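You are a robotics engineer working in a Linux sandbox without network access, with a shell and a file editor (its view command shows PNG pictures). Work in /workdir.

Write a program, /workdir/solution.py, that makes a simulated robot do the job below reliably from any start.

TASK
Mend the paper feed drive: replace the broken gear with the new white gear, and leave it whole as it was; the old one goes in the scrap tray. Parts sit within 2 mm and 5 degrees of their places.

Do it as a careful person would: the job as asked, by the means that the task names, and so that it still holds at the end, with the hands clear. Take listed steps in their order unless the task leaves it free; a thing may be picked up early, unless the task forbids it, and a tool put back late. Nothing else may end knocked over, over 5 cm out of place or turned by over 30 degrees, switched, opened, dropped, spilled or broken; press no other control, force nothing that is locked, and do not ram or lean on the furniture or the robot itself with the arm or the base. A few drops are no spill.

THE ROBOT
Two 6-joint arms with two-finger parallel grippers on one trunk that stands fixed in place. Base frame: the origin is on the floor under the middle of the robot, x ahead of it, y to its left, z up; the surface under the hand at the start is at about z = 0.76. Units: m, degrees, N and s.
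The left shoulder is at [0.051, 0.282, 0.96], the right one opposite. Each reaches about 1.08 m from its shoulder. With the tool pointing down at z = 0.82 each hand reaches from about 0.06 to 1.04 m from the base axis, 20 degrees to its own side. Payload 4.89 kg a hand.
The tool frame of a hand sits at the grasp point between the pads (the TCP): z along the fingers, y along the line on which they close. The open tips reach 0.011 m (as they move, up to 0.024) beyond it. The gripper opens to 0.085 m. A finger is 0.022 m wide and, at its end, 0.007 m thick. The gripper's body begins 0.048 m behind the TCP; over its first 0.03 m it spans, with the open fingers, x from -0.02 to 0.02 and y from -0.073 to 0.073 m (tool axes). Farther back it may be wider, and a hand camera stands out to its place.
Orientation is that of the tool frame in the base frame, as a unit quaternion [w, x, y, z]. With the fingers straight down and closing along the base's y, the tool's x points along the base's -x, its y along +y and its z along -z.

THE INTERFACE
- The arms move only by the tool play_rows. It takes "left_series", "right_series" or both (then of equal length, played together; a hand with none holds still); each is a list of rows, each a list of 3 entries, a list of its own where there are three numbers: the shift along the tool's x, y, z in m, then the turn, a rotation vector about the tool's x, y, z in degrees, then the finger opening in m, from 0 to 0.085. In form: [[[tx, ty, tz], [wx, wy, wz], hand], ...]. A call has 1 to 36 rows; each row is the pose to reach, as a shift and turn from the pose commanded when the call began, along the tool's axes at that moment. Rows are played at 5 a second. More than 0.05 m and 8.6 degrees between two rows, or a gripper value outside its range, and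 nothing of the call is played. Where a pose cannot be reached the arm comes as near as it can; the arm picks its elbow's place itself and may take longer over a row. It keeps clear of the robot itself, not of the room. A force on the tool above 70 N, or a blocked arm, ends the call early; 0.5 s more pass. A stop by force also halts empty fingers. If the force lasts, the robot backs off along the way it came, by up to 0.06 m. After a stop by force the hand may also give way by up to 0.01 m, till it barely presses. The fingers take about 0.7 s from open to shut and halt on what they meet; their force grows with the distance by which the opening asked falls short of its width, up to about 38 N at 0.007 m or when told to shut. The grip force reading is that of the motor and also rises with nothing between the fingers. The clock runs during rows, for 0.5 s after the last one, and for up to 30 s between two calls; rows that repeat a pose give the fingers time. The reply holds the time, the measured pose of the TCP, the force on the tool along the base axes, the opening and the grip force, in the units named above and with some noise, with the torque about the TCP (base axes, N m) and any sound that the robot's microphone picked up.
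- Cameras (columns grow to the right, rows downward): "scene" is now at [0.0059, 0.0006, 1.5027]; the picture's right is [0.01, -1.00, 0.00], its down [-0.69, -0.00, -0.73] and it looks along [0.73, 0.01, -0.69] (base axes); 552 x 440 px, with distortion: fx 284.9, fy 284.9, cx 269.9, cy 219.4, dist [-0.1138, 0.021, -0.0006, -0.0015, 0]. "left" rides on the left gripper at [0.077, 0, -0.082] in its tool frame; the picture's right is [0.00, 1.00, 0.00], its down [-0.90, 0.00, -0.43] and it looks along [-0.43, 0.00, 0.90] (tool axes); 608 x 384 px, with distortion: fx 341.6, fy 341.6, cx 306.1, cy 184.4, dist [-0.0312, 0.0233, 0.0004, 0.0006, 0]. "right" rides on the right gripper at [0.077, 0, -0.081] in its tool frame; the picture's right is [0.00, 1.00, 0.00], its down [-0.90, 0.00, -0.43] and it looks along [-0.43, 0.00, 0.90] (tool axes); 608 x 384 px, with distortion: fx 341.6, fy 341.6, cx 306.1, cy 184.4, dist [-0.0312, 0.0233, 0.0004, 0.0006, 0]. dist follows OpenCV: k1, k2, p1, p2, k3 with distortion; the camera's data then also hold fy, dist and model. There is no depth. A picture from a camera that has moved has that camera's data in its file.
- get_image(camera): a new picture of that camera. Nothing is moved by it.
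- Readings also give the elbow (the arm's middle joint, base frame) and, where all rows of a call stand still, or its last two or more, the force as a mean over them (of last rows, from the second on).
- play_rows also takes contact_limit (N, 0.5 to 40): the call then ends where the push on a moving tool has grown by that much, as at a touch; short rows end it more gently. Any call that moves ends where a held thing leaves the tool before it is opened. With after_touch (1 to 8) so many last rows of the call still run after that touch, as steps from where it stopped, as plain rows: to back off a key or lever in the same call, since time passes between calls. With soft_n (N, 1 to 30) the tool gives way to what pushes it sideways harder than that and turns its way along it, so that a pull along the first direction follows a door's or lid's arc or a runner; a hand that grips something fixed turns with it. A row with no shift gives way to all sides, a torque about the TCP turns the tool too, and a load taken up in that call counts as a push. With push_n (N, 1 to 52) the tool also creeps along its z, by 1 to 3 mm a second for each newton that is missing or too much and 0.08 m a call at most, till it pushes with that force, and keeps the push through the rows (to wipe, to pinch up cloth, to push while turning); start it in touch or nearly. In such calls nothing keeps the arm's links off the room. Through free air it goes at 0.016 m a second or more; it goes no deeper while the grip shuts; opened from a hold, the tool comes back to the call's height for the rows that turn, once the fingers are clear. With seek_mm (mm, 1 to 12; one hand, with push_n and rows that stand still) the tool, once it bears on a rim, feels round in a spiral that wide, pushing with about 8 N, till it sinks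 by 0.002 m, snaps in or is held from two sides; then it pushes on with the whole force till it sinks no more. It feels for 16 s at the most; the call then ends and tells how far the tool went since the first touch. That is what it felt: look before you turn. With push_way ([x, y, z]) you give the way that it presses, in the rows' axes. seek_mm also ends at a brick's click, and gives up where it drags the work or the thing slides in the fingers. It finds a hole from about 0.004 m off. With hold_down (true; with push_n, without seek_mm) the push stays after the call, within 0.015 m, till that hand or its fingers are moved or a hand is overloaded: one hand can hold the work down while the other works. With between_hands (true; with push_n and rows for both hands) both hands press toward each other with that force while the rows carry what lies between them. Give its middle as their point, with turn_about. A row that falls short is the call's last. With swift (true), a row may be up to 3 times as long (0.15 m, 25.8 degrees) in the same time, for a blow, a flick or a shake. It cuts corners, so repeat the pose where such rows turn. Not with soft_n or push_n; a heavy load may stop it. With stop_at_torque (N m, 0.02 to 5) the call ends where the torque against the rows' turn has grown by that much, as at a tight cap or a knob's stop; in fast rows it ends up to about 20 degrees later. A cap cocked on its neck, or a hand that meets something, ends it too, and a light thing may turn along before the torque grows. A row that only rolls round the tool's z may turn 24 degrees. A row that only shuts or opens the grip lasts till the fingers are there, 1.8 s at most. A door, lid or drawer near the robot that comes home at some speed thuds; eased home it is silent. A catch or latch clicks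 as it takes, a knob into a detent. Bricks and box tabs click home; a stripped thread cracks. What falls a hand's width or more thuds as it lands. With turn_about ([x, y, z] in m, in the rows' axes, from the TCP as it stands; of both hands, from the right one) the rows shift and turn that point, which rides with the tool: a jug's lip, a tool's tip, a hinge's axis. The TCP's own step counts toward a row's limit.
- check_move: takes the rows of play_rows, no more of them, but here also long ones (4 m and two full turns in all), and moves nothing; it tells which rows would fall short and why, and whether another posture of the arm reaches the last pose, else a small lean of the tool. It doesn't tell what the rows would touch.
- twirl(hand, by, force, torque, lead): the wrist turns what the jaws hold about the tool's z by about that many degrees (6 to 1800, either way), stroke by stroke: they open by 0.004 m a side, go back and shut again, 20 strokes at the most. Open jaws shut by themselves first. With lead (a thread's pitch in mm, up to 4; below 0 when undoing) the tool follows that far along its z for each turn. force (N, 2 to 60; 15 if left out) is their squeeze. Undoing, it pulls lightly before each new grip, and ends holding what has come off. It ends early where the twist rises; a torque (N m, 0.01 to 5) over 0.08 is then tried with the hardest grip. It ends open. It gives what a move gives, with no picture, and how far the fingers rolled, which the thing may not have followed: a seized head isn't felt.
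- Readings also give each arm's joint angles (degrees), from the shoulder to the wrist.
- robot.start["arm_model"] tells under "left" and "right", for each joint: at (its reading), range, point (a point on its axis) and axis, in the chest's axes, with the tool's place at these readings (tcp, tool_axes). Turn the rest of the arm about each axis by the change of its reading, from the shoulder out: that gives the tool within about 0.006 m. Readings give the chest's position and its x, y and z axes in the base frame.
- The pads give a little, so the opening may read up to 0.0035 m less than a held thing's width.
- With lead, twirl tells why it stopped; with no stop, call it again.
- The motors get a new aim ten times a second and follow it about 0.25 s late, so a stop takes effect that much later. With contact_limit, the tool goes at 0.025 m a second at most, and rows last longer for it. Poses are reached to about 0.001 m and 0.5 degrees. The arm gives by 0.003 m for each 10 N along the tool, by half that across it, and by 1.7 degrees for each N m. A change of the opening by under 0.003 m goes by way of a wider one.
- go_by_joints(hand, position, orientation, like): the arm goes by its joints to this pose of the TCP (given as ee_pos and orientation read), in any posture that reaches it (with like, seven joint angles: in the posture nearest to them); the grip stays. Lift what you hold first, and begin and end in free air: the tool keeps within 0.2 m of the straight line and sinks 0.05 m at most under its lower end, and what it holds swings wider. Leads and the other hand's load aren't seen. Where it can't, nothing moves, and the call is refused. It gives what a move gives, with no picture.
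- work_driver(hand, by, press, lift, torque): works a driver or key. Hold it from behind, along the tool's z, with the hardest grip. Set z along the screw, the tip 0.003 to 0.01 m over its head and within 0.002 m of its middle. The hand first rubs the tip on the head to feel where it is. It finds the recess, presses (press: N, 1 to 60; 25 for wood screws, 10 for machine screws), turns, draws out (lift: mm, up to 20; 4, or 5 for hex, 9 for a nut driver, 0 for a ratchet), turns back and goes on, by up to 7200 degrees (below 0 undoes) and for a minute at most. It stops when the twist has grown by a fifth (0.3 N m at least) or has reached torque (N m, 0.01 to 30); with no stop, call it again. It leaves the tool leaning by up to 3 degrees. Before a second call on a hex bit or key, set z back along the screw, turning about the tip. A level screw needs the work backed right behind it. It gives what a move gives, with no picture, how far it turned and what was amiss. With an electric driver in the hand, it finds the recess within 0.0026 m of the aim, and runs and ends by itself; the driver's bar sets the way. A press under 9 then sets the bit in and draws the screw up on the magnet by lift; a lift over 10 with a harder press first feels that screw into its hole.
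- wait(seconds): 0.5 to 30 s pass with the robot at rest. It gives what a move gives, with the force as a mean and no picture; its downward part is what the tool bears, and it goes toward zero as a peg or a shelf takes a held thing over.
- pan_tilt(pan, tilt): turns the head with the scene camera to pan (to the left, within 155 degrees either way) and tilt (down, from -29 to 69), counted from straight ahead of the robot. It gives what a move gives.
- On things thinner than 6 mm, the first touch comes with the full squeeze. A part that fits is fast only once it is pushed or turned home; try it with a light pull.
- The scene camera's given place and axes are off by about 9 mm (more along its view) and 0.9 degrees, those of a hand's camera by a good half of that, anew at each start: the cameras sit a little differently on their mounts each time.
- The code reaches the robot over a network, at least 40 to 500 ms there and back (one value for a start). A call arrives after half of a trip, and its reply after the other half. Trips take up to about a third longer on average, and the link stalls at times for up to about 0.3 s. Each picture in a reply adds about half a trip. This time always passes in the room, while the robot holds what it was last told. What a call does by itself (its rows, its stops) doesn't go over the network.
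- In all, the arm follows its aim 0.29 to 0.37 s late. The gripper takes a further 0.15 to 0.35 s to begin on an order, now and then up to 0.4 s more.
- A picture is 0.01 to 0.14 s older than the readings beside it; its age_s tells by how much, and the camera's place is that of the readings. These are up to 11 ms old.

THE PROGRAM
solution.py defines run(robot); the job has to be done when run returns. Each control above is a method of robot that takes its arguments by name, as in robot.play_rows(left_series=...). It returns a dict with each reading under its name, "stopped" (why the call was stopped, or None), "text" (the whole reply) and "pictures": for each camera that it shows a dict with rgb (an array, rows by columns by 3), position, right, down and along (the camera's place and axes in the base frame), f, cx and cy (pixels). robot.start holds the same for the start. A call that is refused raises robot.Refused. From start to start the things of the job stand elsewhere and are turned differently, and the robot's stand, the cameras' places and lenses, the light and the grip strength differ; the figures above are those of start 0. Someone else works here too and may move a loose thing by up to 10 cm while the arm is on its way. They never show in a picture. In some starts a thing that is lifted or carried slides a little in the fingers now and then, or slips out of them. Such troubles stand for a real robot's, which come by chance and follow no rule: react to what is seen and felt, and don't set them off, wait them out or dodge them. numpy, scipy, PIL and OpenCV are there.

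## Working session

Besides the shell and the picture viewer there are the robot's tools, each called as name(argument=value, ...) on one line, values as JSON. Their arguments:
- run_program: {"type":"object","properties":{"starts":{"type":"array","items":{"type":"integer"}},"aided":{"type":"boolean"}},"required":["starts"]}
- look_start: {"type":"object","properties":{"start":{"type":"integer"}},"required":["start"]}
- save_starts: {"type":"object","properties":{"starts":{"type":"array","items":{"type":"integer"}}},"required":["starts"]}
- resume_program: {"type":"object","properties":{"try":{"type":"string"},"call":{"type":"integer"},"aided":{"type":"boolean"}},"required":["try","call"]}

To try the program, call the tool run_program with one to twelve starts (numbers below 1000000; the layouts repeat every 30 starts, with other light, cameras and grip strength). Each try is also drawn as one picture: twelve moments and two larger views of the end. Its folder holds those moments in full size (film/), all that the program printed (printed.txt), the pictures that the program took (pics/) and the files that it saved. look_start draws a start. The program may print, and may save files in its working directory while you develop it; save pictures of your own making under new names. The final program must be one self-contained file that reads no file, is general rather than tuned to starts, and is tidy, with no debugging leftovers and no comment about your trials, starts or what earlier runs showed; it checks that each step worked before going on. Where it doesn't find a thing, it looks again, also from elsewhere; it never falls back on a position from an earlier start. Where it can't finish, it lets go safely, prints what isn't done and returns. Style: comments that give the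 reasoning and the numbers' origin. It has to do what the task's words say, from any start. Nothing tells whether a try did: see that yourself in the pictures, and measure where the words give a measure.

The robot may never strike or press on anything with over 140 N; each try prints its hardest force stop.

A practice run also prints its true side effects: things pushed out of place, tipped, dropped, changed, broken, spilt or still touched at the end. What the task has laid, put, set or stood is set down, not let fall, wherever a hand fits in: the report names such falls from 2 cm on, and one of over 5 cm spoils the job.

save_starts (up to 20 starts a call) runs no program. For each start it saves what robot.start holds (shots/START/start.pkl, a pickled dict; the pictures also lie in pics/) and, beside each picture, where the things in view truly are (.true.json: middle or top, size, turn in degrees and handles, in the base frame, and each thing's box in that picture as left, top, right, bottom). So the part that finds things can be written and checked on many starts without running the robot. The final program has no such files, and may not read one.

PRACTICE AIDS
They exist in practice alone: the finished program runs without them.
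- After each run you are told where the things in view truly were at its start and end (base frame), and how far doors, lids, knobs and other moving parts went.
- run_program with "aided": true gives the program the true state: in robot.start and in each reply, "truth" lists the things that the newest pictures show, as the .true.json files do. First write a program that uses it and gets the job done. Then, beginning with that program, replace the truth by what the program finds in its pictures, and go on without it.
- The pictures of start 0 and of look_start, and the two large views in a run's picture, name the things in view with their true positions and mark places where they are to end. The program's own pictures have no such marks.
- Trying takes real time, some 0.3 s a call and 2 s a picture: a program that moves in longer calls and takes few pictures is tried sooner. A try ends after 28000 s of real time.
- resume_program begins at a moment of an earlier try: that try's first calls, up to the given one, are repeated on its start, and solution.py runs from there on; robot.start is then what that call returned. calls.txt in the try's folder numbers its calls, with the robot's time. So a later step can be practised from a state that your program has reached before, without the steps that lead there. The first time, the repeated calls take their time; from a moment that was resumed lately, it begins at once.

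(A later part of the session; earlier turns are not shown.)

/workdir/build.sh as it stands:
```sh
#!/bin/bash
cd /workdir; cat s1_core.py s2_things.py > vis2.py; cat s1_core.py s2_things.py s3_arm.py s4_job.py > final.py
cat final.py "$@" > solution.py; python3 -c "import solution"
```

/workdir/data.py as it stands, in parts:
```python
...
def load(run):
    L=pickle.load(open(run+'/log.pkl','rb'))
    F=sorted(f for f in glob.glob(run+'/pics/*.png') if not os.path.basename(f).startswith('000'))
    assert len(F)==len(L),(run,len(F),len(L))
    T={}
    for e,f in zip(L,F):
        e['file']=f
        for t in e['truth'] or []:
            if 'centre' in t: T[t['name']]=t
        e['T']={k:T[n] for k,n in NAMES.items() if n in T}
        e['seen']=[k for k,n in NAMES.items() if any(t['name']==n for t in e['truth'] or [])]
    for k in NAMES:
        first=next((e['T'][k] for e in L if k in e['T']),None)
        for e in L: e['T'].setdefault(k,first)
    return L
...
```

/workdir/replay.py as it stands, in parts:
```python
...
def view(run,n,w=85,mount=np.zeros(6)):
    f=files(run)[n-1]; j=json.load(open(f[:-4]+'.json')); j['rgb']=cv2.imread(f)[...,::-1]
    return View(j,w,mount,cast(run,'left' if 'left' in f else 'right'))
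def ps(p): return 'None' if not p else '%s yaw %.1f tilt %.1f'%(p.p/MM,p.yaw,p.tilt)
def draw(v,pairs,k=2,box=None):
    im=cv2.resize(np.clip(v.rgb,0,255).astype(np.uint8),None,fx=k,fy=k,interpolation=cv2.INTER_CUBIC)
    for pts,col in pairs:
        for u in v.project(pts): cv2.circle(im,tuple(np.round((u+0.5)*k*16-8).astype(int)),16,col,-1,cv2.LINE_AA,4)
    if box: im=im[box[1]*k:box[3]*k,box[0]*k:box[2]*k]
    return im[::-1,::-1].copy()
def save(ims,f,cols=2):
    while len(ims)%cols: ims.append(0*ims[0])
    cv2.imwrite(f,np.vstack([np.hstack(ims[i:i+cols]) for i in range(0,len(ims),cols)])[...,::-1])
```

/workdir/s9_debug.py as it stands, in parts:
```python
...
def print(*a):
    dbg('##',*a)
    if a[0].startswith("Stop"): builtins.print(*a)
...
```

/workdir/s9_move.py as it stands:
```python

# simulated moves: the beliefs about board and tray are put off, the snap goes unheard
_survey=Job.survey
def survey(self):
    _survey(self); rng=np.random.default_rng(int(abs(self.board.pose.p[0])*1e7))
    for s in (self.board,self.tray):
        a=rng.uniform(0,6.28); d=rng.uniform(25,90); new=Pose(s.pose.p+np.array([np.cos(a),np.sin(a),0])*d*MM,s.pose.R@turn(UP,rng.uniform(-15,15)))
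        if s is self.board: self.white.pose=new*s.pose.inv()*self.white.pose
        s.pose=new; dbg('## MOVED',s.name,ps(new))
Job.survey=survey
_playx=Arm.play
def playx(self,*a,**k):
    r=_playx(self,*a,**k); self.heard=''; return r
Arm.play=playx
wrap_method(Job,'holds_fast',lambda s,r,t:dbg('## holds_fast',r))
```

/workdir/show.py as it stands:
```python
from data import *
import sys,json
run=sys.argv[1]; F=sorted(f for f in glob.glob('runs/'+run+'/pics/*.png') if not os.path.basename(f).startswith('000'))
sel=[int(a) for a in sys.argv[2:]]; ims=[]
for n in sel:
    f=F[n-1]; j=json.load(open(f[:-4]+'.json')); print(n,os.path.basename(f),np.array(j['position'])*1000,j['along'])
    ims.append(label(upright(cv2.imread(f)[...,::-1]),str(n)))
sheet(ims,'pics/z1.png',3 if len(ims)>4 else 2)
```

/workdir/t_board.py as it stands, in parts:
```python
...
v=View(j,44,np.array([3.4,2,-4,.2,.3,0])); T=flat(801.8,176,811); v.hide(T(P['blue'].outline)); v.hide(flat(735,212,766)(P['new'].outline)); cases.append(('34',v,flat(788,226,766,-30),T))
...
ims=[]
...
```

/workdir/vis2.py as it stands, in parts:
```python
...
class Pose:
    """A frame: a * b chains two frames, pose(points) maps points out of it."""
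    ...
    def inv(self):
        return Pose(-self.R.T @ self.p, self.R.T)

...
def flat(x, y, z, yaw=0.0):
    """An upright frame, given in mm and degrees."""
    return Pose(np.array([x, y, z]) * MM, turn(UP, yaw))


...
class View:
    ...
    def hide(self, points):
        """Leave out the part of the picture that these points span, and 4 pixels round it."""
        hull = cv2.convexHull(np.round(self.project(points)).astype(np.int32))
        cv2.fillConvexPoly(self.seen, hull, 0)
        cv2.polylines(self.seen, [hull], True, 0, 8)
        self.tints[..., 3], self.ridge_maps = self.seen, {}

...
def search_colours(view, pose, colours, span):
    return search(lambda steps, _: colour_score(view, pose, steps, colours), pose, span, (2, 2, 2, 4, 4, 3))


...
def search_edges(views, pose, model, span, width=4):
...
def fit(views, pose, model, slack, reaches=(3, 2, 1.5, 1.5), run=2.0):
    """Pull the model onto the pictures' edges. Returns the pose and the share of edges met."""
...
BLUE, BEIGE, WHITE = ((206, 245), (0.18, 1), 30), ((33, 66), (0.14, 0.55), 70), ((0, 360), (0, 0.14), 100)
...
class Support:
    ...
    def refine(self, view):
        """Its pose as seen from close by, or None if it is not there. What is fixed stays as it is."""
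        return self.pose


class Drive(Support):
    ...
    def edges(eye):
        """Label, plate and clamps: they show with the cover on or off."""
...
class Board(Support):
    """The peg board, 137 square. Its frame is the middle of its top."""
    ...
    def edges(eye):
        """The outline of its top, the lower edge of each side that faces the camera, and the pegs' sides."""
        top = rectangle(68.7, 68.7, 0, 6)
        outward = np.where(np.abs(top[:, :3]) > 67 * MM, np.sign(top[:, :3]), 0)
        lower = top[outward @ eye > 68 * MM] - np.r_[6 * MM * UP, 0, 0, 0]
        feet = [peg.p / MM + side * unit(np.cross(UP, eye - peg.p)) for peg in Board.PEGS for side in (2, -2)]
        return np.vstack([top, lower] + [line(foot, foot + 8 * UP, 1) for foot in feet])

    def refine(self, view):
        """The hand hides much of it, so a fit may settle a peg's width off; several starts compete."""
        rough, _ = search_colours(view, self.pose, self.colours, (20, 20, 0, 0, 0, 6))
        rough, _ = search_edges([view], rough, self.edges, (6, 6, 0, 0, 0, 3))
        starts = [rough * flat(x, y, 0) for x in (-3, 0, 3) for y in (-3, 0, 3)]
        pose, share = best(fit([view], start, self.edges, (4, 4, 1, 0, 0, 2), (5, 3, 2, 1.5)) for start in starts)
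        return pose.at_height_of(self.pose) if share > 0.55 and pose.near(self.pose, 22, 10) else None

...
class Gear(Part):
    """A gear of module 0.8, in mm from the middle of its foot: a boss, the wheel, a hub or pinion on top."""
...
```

run_program(starts=[20,26], aided=true)

```text
start 20: the program ran to its end; ended at 303 s after 122 calls; force stops 0; side effects: none; picture: runs/028_start20/film.png
truly, at the start (base frame, m): black gear middle [0.74, 0.093, 0.81], turned -90.0 degrees; white gear middle [0.636, 0.294, 0.777], turned -73.0 degrees; blue gear middle [0.74, 0.038, 0.816], turned -90.0 degrees; clear gear cover middle [0.74, 0.07, 0.82], turned -90.0 degrees; broken gear middle [0.74, 0.066, 0.814], turned -90.0 degrees; scrap tray top [0.725, -0.165, 0.764], turned -86.0 degrees; scrap tray middle [0.725, -0.165, 0.772], turned -86.0 degrees; gear peg board middle [0.661, 0.341, 0.768], turned -73.0 degrees; printer module middle [0.858, -0.269, 0.779], turned 88.0 degrees; small module board middle [0.877, -0.269, 0.786], turned 88.0 degrees
truly, at the end (base frame, m): black gear middle [0.74, 0.093, 0.81], turned -90.0 degrees; white gear middle [0.74, 0.066, 0.814], turned -75.0 degrees; blue gear middle [0.74, 0.037, 0.816], turned -91.0 degrees; clear gear cover middle [0.74, 0.07, 0.82], turned -90.0 degrees; broken gear middle [0.725, -0.164, 0.775], turned -86.0 degrees; scrap tray top [0.725, -0.165, 0.764], turned -86.0 degrees; gear peg board middle [0.661, 0.343, 0.768], turned -73.0 degrees

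start 26: the program ran to its end; ended at 261 s after 109 calls; force stops 0; side effects: none; picture: runs/028_start26/film.png
truly, at the start (base frame, m): black gear middle [0.84, 0.043, 0.81], turned -90.0 degrees; white gear middle [0.768, 0.211, 0.777], turned -88.0 degrees; blue gear middle [0.84, -0.012, 0.816], turned -90.0 degrees; clear gear cover middle [0.84, 0.02, 0.82], turned -90.0 degrees; broken gear middle [0.84, 0.016, 0.814], turned -90.0 degrees; scrap tray top [0.769, -0.177, 0.764], turned -87.0 degrees; gear peg board middle [0.805, 0.25, 0.768], turned -88.0 degrees; scrap tray middle [0.769, -0.177, 0.772], turned -87.0 degrees
truly, at the end (base frame, m): black gear middle [0.84, 0.043, 0.81], turned -90.0 degrees; white gear middle [0.84, 0.016, 0.814], turned -90.0 degrees; blue gear middle [0.84, -0.013, 0.816], turned -98.0 degrees; clear gear cover middle [0.84, 0.02, 0.82], turned -90.0 degrees; broken gear middle [0.77, -0.173, 0.775], turned -89.0 degrees; scrap tray top [0.769, -0.177, 0.764], turned -87.0 degrees
```

```bash
cd /workdir && ./build.sh s9_debug.py s9_move.py; grep -h '^##' runs/028*/debug.txt | grep -v Done
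```

```text
(no output)
```

run_program(starts=[96,97,98,99], aided=true)

```text
start 96: the program ran to its end; ended at 342 s after 164 calls; force stops 0; side effects: none; picture: runs/029_start96/film.png
truly, at the start (base frame, m): black gear middle [0.79, 0.143, 0.81], turned -90.0 degrees; white gear middle [0.677, 0.357, 0.777], turned -94.0 degrees; blue gear middle [0.79, 0.088, 0.816], turned -90.0 degrees; clear gear cover middle [0.79, 0.12, 0.82], turned -90.0 degrees; broken gear middle [0.79, 0.116, 0.814], turned -90.0 degrees; scrap tray top [0.695, 0.033, 0.767], turned 58.0 degrees; scrap tray middle [0.695, 0.033, 0.775], turned 58.0 degrees; gear peg board middle [0.718, 0.392, 0.768], turned -94.0 degrees
truly, at the end (base frame, m): black gear middle [0.79, 0.143, 0.81], turned -90.0 degrees; white gear middle [0.79, 0.116, 0.814], turned -95.0 degrees; blue gear middle [0.79, 0.087, 0.816], turned -94.0 degrees; clear gear cover middle [0.79, 0.12, 0.82], turned -90.0 degrees; broken gear middle [0.694, 0.033, 0.778], turned -2.0 degrees; scrap tray top [0.695, 0.033, 0.767], turned 58.0 degrees; gear peg board middle [0.717, 0.392, 0.768], turned -94.0 degrees

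start 97: the program ran to its end; ended at 280 s after 133 calls; force stops 0; side effects: none; picture: runs/029_start97/film.png
truly, at the start (base frame, m): black gear middle [0.84, 0.143, 0.81], turned -90.0 degrees; white gear middle [0.716, 0.352, 0.777], turned -108.0 degrees; blue gear middle [0.84, 0.088, 0.816], turned -90.0 degrees; clear gear cover middle [0.84, 0.12, 0.82], turned -90.0 degrees; broken gear middle [0.84, 0.116, 0.814], turned -90.0 degrees; scrap tray top [0.745, -0.08, 0.764], turned -94.0 degrees; scrap tray middle [0.745, -0.08, 0.772], turned -94.0 degrees; gear peg board middle [0.764, 0.376, 0.768], turned -108.0 degrees
truly, at the end (base frame, m): black gear middle [0.84, 0.143, 0.81], turned -90.0 degrees; white gear middle [0.84, 0.117, 0.814], turned -108.0 degrees; blue gear middle [0.84, 0.088, 0.817], turned -98.0 degrees; clear gear cover middle [0.84, 0.12, 0.82], turned -90.0 degrees; broken gear middle [0.745, -0.08, 0.775], turned -4.0 degrees; scrap tray top [0.745, -0.08, 0.764], turned -94.0 degrees; gear peg board middle [0.763, 0.377, 0.768], turned -108.0 degrees

start 98: the program ran to its end; ended at 399 s after 156 calls; force stops 0; side effects: none; picture: runs/029_start98/film.png
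truly, at the start (base frame, m): black gear middle [0.74, 0.143, 0.81], turned -90.0 degrees; white gear middle [0.645, 0.377, 0.777], turned -123.0 degrees; blue gear middle [0.74, 0.088, 0.816], turned -90.0 degrees; clear gear cover middle [0.74, 0.12, 0.82], turned -90.0 degrees; broken gear middle [0.74, 0.116, 0.814], turned -90.0 degrees; scrap tray top [0.725, -0.111, 0.764], turned -105.0 degrees; scrap tray middle [0.725, -0.111, 0.772], turned -105.0 degrees; printer module middle [0.858, -0.219, 0.779], turned 88.0 degrees; gear peg board middle [0.698, 0.388, 0.768], turned -123.0 degrees; small module board middle [0.877, -0.219, 0.786], turned 88.0 degrees; printer module middle [0.859, -0.299, 0.779], turned 88.0 degrees; small module board middle [0.878, -0.3, 0.786], turned 88.0 degrees; printer module middle [0.926, -0.22, 0.779], turned 89.0 degrees
truly, at the end (base frame, m): black gear middle [0.74, 0.143, 0.81], turned -90.0 degrees; white gear middle [0.74, 0.116, 0.814], turned -124.0 degrees; blue gear middle [0.74, 0.088, 0.816], turned -90.0 degrees; clear gear cover middle [0.74, 0.12, 0.82], turned -90.0 degrees; broken gear middle [0.722, -0.112, 0.775], turned -2.0 degrees; scrap tray top [0.725, -0.111, 0.764], turned -105.0 degrees; gear peg board middle [0.696, 0.39, 0.768], turned -124.0 degrees

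start 99: the program ran to its end; ended at 339 s after 143 calls; force stops 0; side effects: none; picture: runs/029_start99/film.png
truly, at the start (base frame, m): black gear middle [0.84, 0.043, 0.81], turned -90.0 degrees; white gear middle [0.75, 0.242, 0.777], turned -104.0 degrees; blue gear middle [0.84, -0.012, 0.816], turned -90.0 degrees; clear gear cover middle [0.84, 0.02, 0.82], turned -90.0 degrees; broken gear middle [0.84, 0.016, 0.814], turned -90.0 degrees; scrap tray top [0.728, 0.047, 0.767], turned 120.0 degrees; scrap tray middle [0.728, 0.047, 0.775], turned 120.0 degrees
truly, at the end (base frame, m): black gear middle [0.84, 0.043, 0.81], turned -90.0 degrees; white gear middle [0.84, 0.016, 0.814], turned -104.0 degrees; blue gear middle [0.84, -0.012, 0.816], turned -90.0 degrees; clear gear cover middle [0.878, -0.228, 0.778], turned -85.0 degrees; broken gear middle [0.727, 0.004, 0.778], turned -170.0 degrees; scrap tray top [0.728, 0.047, 0.767], turned 120.0 degrees
Stopping, because there is no way to grip the cover. Not done: refit the cover, check the scrap tray.
```

```bash
cd /workdir && for s in 96 97 98 99; do echo == $s; grep '^##\|refine' runs/029_start$s/debug.txt | grep -v Done | cut -c1-170; done; grep -v '^    ' runs/029_start99/debug.txt | grep -A12 'MOVED scrap' | cut -c1-200;  grep -v '^    ' runs/029_start99/debug.txt | tail -22 | cut -c1-200; grep holds_fast runs/029_start9[67]/debug.txt | cut -c20-150
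```

```text
== 96
## MOVED peg board [696.7 353.0 766.0] yaw 94.1 tilt 0.0
## MOVED scrap tray [745.6 -16.1 764.0] yaw 135.6 tilt 0.0
## Going on from a fresh look: the cover did not go home.
  pic 16 refine peg board [715.2 341.4 766.0] yaw 85.7 tilt 0.0 [-12.9 -17.6   0.0   0.0   0.0  -8.4] err [ -2.8 -50.6] true tilt 0 yaw -4.0
  pic 20 refine peg board None  
## Going on from a fresh look: the peg board has moved.
  pic 24 refine peg board [718.4 392.2 766.0] yaw 85.7 tilt 0.0 [-1.4 -0.8  0.0  0.0  0.0 -1.1] err [0.4 0.2] true tilt 0 yaw -4.0
  pic 27 refine scrap tray None  
## Going on from a fresh look: the scrap tray has moved.
  pic 29 refine scrap tray [695.8  32.7 764.0] yaw 148.1 tilt 0.0 [0.0 0.0 0.0 0.0 0.0 0.0] err [ 0.8 -0.3] true tilt 3 yaw 148.0
## Going on from a fresh look: the blue gear did not go home.
## holds_fast True
== 97
## MOVED peg board [827.4 312.9 766.0] yaw -119.2 tilt 0.0
## MOVED scrap tray [ 809.3 -102.8  764.0] yaw 176.3 tilt 0.0
  pic 15 refine peg board None  
## Going on from a fresh look: the peg board has moved.
  pic 17 refine peg board [763.1 376.1 766.0] yaw -107.8 tilt 0.0 [ 0.8 -0.0  0.0  0.0  0.0 -0.2] err [-0.9  0.1] true tilt 0 yaw -18.0
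  pic 20 refine scrap tray None  
## Going on from a fresh look: the scrap tray has moved.
  pic 22 refine scrap tray [744.7 -80.6 764.0] yaw 176.3 tilt 0.0 [0.0 0.0 0.0 0.0 0.0 0.0] err [-0.3 -0.6] true tilt 0 yaw -4.0
## holds_fast True
== 98
## MOVED peg board [694.2 412.8 766.0] yaw -42.0 tilt 0.0
## MOVED scrap tray [ 698.8 -140.3  764.0] yaw -19.7 tilt 0.0
  pic 16 refine peg board None  
## Going on from a fresh look: the peg board has moved.
  pic 20 refine peg board [697.8 389.6 766.0] yaw -33.9 tilt 0.0 [-0.6 -1.1  0.0  0.0  0.0  1.2] err [-0.2  1.6] true tilt 0 yaw -33.0
  pic 23 refine scrap tray None  
## Going on from a fresh look: the scrap tray has moved.
  pic 26 refine scrap tray [ 722.4 -111.4  764.0] yaw -17.6 tilt 0.0 [0.0 0.0 0.0 0.0 0.0 0.0] err [-2.6 -0.4] true tilt 0 yaw -15.0
## holds_fast True
== 99
## MOVED peg board [836.7 231.6 766.0] yaw 83.5 tilt 0.0
## MOVED scrap tray [759.3  -5.5 764.0] yaw -150.4 tilt 0.0
  pic 15 refine peg board None  
## Going on from a fresh look: the peg board has moved.
  pic 17 refine peg board None  
## Going on from a fresh look: the peg board has moved.
  pic 23 refine peg board [799.9 270.5 766.0] yaw 75.2 tilt 0.0 [6.3 1.8 0.0 0.0 0.0 0.7] err [2.9 0.5] true tilt 0 yaw -14.0
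  pic 26 refine scrap tray [751.7  10.3 764.0] yaw -144.2 tilt 0.0 [ -1.3 -17.5   0.0   0.0   0.0   6.2] err [ 23.7 -36.7] true tilt 2 yaw 210.0
## Going on from a fresh look: the cover has moved.
## Stopping, because there is no way to grip the cover. Not done: refit the cover, check the scrap tray.
## MOVED scrap tray [759.3  -5.5 764.0] yaw -150.4 tilt 0.0
## Done: find the things.
PLAN cover right h90 Stand lean-0 roll-0 rho0 [-0.0 -0.0 25.5] w54/67 0.1s
  pic 11 standing cover [840.1  19.9 802.0] yaw -0.2 tilt 0.0 share 0.74 step [-0.5 -0.5  0.0 -0.0 -0.0 -0.2] err [ 0.1 -0.1  0.0] true tilt 0 yaw 0.0 0.4s
  pic 12 held cover [ 825.4 -174.6  804.0] yaw 0.0 tilt 0.6 share 0.88 step [ 0.4  0.1  0.1 -0.1 -0.6  0.2] err [ 0.3  0.5 -0.0] true tilt 0 yaw 0.0 0.4s
  pic 13 placed cover [ 825.4 -174.3  759.6] yaw -0.1 tilt 0.3 share 0.80 step [ 0.1 -0.3 -0.6  0.0 -0.2  0.0] err [ 0.4 -0.4 -0.4] true tilt 0 yaw 0.0 0.4s
## Done: take the cover off.
PLAN blue gear left h-90 Goal lean0 roll0 rho0 [-0.0  0.0 23.2] w44/57 2.3s
  pic 14 standing blue gear [839.7 -12.1 803.0] yaw -0.0 tilt 0.0 share 0.77 step [-0.8  0.0  0.0  0.0  0.0 -0.0] err [-0.3 -0.1  0.5] true tilt 0 yaw 0.0 0.2s
  pic 15 held blue gear [803.5 273.1 809.5] yaw -6.6 tilt 0.1 share 0.77 step [-0.3 -0.1  0.7  0.1  0.1 -0.0] err [-0.5  0.1  1.0] true tilt 0 yaw -6.0 0.4s
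  pic 15 refine peg board None  
  spot peg board 0.91 [795.9 268.8 766.0] yaw -14.6 tilt 0.0 err [-1.1 -1.2] true tilt 0 yaw -14.0
  pic 16 glimpses white gear [[746.0, 239.0, 795.0], [794.0, 199.0, 795.0], [798.0, 127.0, 795.0]] [0.75, 0.242, 0.777] 0.0s
PLAN white gear left h-90 Goal lean0 roll0 rho0 [-0.0  0.0 26.3] w39/52 0.2s
  pic 36 standing white gear [750.2 243.4 765.4] yaw 0.1 tilt 0.2 share 0.93 step [-0.1  0.1  0.5  0.0  0.2  0.0] err [ 0.2  0.5 -0.6] true tilt 0 yaw -14.0 0.2s
  pic 37 held white gear [840.6  17.0 847.2] yaw 0.4 tilt 0.4 share 0.81 step [-0.4 -0.2  0.5 -0.3  0.1  0.0] err [-0.3  0.0  0.2] true tilt 0 yaw -14.0 0.4s
  pic 38 placed white gear [839.8  16.2 802.1] yaw -0.2 tilt 0.6 share 0.88 step [-0.0 -0.3 -1.0 -0.5  0.4 -0.0] err [-0.2  0.3 -0.9] true tilt 0 yaw -14.0 0.2s
## Done: fit the white gear.
PLAN blue gear left h1 Goal lean0 roll0 rho0 [-0.0  0.0 23.2] w44/57 0.8s
  pic 39 standing blue gear [823.5 225.5 766.0] yaw 90.9 tilt 0.0 share 0.90 step [ 1.9  1.6  0.0  0.0  0.0 -0.0] err [-0.5  0.5  0.5] true tilt 0 yaw 91.0 0.2s
  pic 40 held blue gear [841.5 -12.4 846.4] yaw 0.1 tilt 0.2 share 0.79 step [-0.2  0.0  0.5 -0.0  0.2  0.0] err [-0.4  0.6  0.9] true tilt 0 yaw 0.0 0.4s
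  pic 41 placed blue gear [839.7 -12.6 802.6] yaw 0.1 tilt 0.5 share 0.83 step [-0.6 -0.5 -0.4 -0.4 -0.2  0.0] err [-0.4 -0.5  0.1] true tilt 0 yaw 0.0 0.2s
## Done: refit the blue gear.
PLAN cover right h90 Goal lean0 roll0 rho0 [-0.0 -0.0 25.5] w54/67 0.1s
  pic 42 standing cover [ 821.3 -180.5  760.0] yaw 5.0 tilt 0.0 share 0.17 step [-4.1 -6.2  0.0  0.0  0.0  5.0] err [-56.7  47.5   0.0] true tilt 0 yaw 5.0 0.3s
## Going on from a fresh look: the cover has moved.
  spot peg board 0.29 [ 957.6 -467.5  766.0] yaw 65.2 tilt 0.0 err [ 161.6 -738.5] true tilt 0 yaw -13.0
  spot scrap tray 0.62 [745.6  37.9 764.0] yaw -63.8 tilt 0.0 err [17.6 -9.1] true tilt 4 yaw 210.0
  pic 43 glimpses cover [[869.0, -229.0, 760.0], [825.0, -174.0, 760.0]] [0.878, -0.228, 0.778] 1.2s
  pic 46 identify cover [ 877.5 -227.2  759.6] yaw 4.9 tilt 0.2 share 0.73 step [ 52.1 -52.9  -0.4   0.2   0.1   5.0] err [-0.5  0.7 -0.4] true tilt 0 yaw 5.0 18.6s
PLAN cover none 0.8s
PLAN cover none 1.6s
PLAN cover none 0.8s
PLAN cover none 1.6s
## Stopping, because there is no way to grip the cover. Not done: refit the cover, check the scrap tray.
bug.txt:    157 l move holds_fast t326 3 [790.1 118.5 833.4] h-90 e [ 0.0  0.0 -0.6] F [-4.2  1.2  0.2] w54.3
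bug.txt:    158 l move holds_fast t327 3 [790.0 118.5 833.4] h-90 e [-0.1  0.0 -1.2] F [-3.3 -0.1 -0.2] w54.3
bug.txt:    159 l move holds_fast t329 3 [790.0 118.5 833.4] h-90 e [-0.1  0.0 -1.8] F [ 0.3 -0.1 -6.1] w54.3
bug.txt:## holds_fast True
bug.txt:    125 l move holds_fast t262 3 [840.1 120.4 834.1] h-90 e [ 0.0  0.0 -0.6] F [-3.3  0.0  1.0] w54.6
bug.txt:    126 l move holds_fast t264 3 [840.1 120.4 834.1] h-90 e [ 0.0  0.0 -1.2] F [-1.7 -0.1 -3.0] w54.6
bug.txt:    127 l move holds_fast t265 3 [840.1 120.4 834.1] h-90 e [ 0.0  0.0 -1.8] F [-3.4 -0.9 -2.5] w54.6
bug.txt:    128 l move holds_fast t266 3 [840.1 120.4 834.1] h-90 e [ 0.0  0.0 -2.4] F [-0.2  0.4 -5.8] w54.6
bug.txt:## holds_fast True
```

```bash
cd /workdir && grep -v '^    ' runs/029_start99/debug.txt | sed -n '/pic 16/,/pic 28/p' | cut -c1-190; python3 show.py 029_start99 17 23 26 43 >/dev/null
```

```text
  pic 16 glimpses white gear [[746.0, 239.0, 795.0], [794.0, 199.0, 795.0], [798.0, 127.0, 795.0]] [0.75, 0.242, 0.777] 0.0s
## Going on from a fresh look: the peg board has moved.
  pic 17 held blue gear [823.9 224.1 810.1] yaw 90.1 tilt 0.6 share 0.77 step [ 0.7 -0.0 -0.1 -0.2  0.2  0.0] err [-0.2  0.3  0.6] true tilt 0 yaw 90.0 0.4s
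  pic 17 refine peg board None  
  spot peg board 0.65 [792.8 268.6 766.0] yaw -16.6 tilt 0.0 err [-4.2 -1.4] true tilt 0 yaw -14.0
  spot peg board 0.69 [792.3 271.8 766.0] yaw -106.8 tilt 0.0 err [-4.7  1.8] true tilt 0 yaw -14.0
  spot peg board 0.70 [793.9 267.0 766.0] yaw 165.1 tilt 0.0 err [-3.1 -3.0] true tilt 0 yaw -14.0
  spot peg board 0.70 [792.1 270.1 766.0] yaw -106.8 tilt 0.0 err [-4.9  0.1] true tilt 0 yaw -14.0
  spot peg board 0.73 [800.0 264.0 766.0] yaw -15.4 tilt 0.0 err [ 3.0 -6.0] true tilt 0 yaw -14.0
## Going on from a fresh look: the peg board has moved.
  pic 23 held blue gear [827.8 218.3 809.0] yaw 89.5 tilt 0.2 share 0.78 step [ 0.7  0.1  0.4 -0.2  0.2  0.0] err [-0.2  0.4  0.5] true tilt 0 yaw 90.0 0.4s
  pic 23 refine peg board [799.9 270.5 766.0] yaw 75.2 tilt 0.0 [6.3 1.8 0.0 0.0 0.0 0.7] err [2.9 0.5] true tilt 0 yaw -14.0
  pic 24 placed blue gear [824.3 225.6 765.9] yaw 90.1 tilt 0.5 share 0.93 step [ 0.0 -0.2 -0.6 -0.0  0.1 -0.0] err [-0.8  0.7  0.4] true tilt 0 yaw 90.0 0.2s
## Done: take the blue gear off.
PLAN broken gear left h-90 Goal lean0 roll0 rho0 [-0.0  0.0 23.9] w39/52 0.2s
  pic 25 standing broken gear [839.6  16.3 803.0] yaw -0.0 tilt 0.0 share 0.76 step [-1.0 -0.4  0.0  0.0  0.0  0.0] err [-0.5  0.3  0.0] true tilt 0 yaw 0.0 0.2s
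  pic 26 held broken gear [758.8  -5.7 808.9] yaw -0.3 tilt 0.2 share 0.76 step [-0.2  0.1  0.4 -0.2 -0.2 -0.0] err [-0.2  0.3 -0.1] true tilt 0 yaw -1.0 0.4s
  pic 26 refine scrap tray [751.7  10.3 764.0] yaw -144.2 tilt 0.0 [ -1.3 -17.5   0.0   0.0   0.0   6.2] err [ 23.7 -36.7] true tilt 2 yaw 210.0
  pic 27 placed broken gear [749.2   8.3 787.7] yaw 5.5 tilt 5.9 share 0.00 step [-2.5 -2.3 -0.2  1.3 -5.6 -0.1] err [21.1  3.9 20.7] true tilt 27 yaw -80.0 0.2s
  spot peg board 0.67 [798.7 276.5 766.0] yaw -15.7 tilt 0.0 err [2.7 5.5] true tilt 0 yaw -14.0
  spot scrap tray 0.75 [728.2  45.8 764.0] yaw -151.5 tilt 0.0 err [ 0.2 -1.2] true tilt 4 yaw 210.0
  pic 28 glimpses broken gear [[722.0, 2.0, 795.0]] [0.727, 0.004, 0.778] 0.1s
```

View /workdir/pics/z1.png

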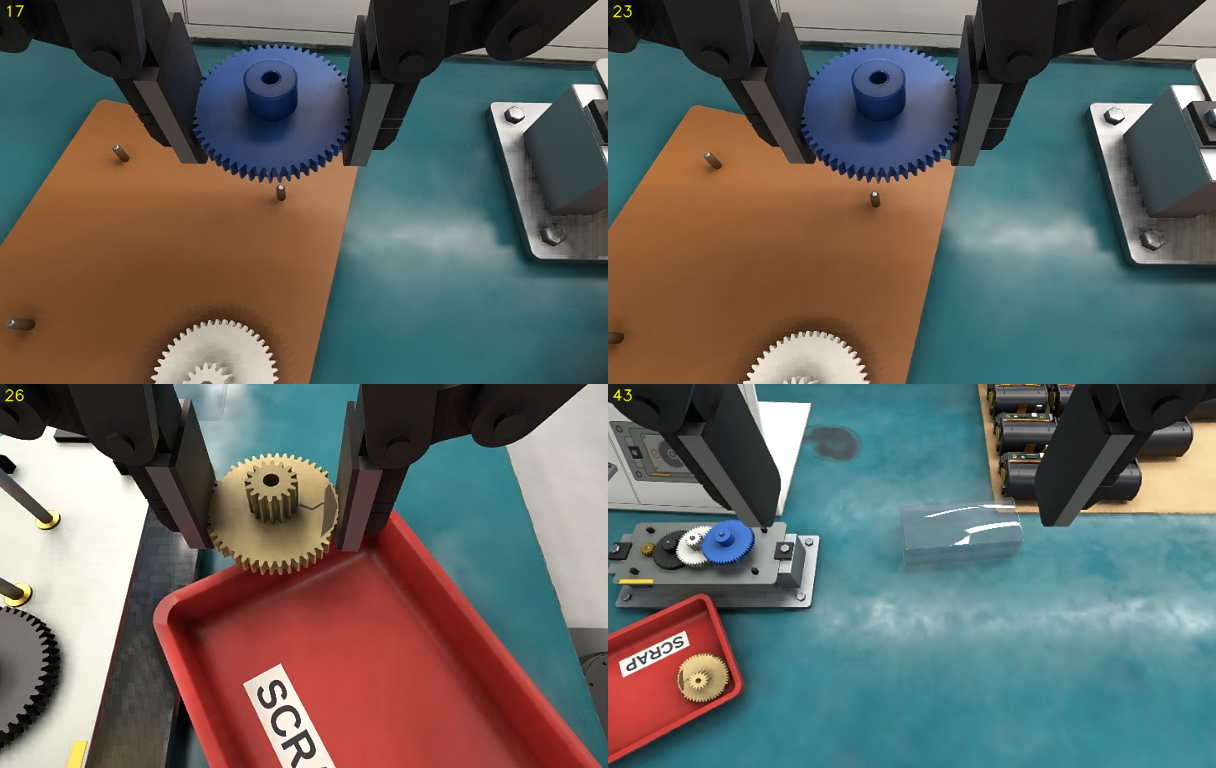

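```bash
cd /workdir && cat > t_99.py <<'EOF'
from replay import *
import pickle
run='029_start99'; L=pickle.load(open('runs/'+run+'/log.pkl','rb')); b=Board(); ims=[]
g=Gear("blue gear", BLUE, 56, 13.2, 18, 27); w=Gear("white gear", WHITE, 50, 6.8, 11.7, 22)
for n in (17,23):
    e=L[n-1]; v=view(run,n,e['w'],e['mount']); b.pose=Pose(*e['poses']['peg board'])
    v.hide(Pose(*e['after']['blue gear'][:2])(g.outline)); v.hide(Pose(*e['poses']['white gear'])(w.outline))
    true=flat(797,270,766,76)
    rough,s=search_colours(v,b.pose,b.colours,(20,20,0,0,0,6)); r2,s2=search_edges([v],rough,b.edges,(6,6,0,0,0,3))
    print(ps(b.pose),'|',ps(rough),'%.2f'%s,'|',ps(r2),'%.2f'%s2)
    p,s=fit([v],true,b.edges,(4,4,1,0,0,2),(5,3,2,1.5)); print('from truth',ps(p),s, ps(b.refine(v)))
    ims.append(draw(v,[(p(b.edges(p.inv()(v.camera.p))[:,:3]),(0,255,0)),(rough(b.colours[:,:3]),(255,255,0))],2,(200,0,608,384)))
save(ims,'pics/z1.png')
EOF
python3 t_99.py; cat t_board.py | head -30
```

```text
[795.9 268.8 766.0] yaw 75.4 tilt 0.0 | [812.9 267.5 766.0] yaw 76.8 tilt 0.0 0.55 | [819.0 265.0 766.0] yaw 75.9 tilt 0.0 0.13
from truth [796.2 271.1 766.2] yaw 75.2 tilt 0.0 0.8134328358208955 None
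[800.0 264.0 766.0] yaw 74.6 tilt 0.0 | [794.9 274.3 766.0] yaw 75.7 tilt 0.0 0.55 | [796.6 271.1 766.0] yaw 75.7 tilt 0.0 0.20
from truth [796.4 271.4 766.5] yaw 75.3 tilt 0.0 0.8014184397163121 [799.9 270.5 766.0] yaw 75.2 tilt 0.0
from data import *
import time,sys,json
M=pickle.load(open('mounts.pkl','rb'))
P=dict(blue=Gear('blue',BLUE,56,13.2,18,27),new=Gear('new',WHITE,50,6.8,11.7,22))
rng=np.random.default_rng(0); cases=[]
for r in RUNS:
    L=load(r)
    for i,e in enumerate(L):
        k,*ph=e['tag'].split()
        if k!='blue' or (r,e['side']) not in M or e['w']<0.01 or (r[9:]=='start16' and i>30) or ph[0]!='carried': continue
        m,dp,dR=M[r,e['side']]; T=tpose(e,k)
        if np.hypot(*(T.p-dp)[:2])<0.04: continue
        v=View(picture(e),int(e['w']*1000),m); v.hide(T(P['blue'].outline)); v.hide(tpose(e,'new')(P['new'].outline))
        cases.append((r[9:],v,tpose(e,'board').raised(6),T))
f='runs/020_start34/pics/056_right.png'; j=json.load(open(f[:-4]+'.json')); j['rgb']=cv2.imread(f)[...,::-1].copy()
v=View(j,44,np.array([3.4,2,-4,.2,.3,0])); T=flat(801.8,176,811); v.hide(T(P['blue'].outline)); v.hide(flat(735,212,766)(P['new'].outline)); cases.append(('34',v,flat(788,226,766,-30),T))
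A=[]
for name,v,B,T in cases:
    peg=min(Board.PEGS,key=lambda k:np.linalg.norm((B*k).p-T.p)); row=[]
    for k in range(10):
        s=Board(); s.pose=B.nudged(rng.uniform(-1,1,6)*(12,12,0,0,0,3)); p=s.refine(v)
        row.append(((p*peg).p-(B*peg).p)[:2]/MM if p else (99,99))
    row=np.array(row); A.append(row); print(name,np.median(row,0),'spread %.2f'%np.ptp(row,axis=0).max(),'share %.2f'%fit([v],p,s.edges,(3,3,1,0,0,2))[1])
print(np.sqrt(np.mean(np.square(A))))
ims=[]
for name,v,B,T in cases:
    if name in sys.argv[1:]:
        im=cv2.resize(v.rgb.astype(np.uint8),None,fx=2,fy=2,interpolation=cv2.INTER_CUBIC)
        for k in range(10):
            s=Board(); s.pose=B.nudged(rng.uniform(-1,1,6)*(12,12,0,0,0,3)); p=s.refine(v)
```

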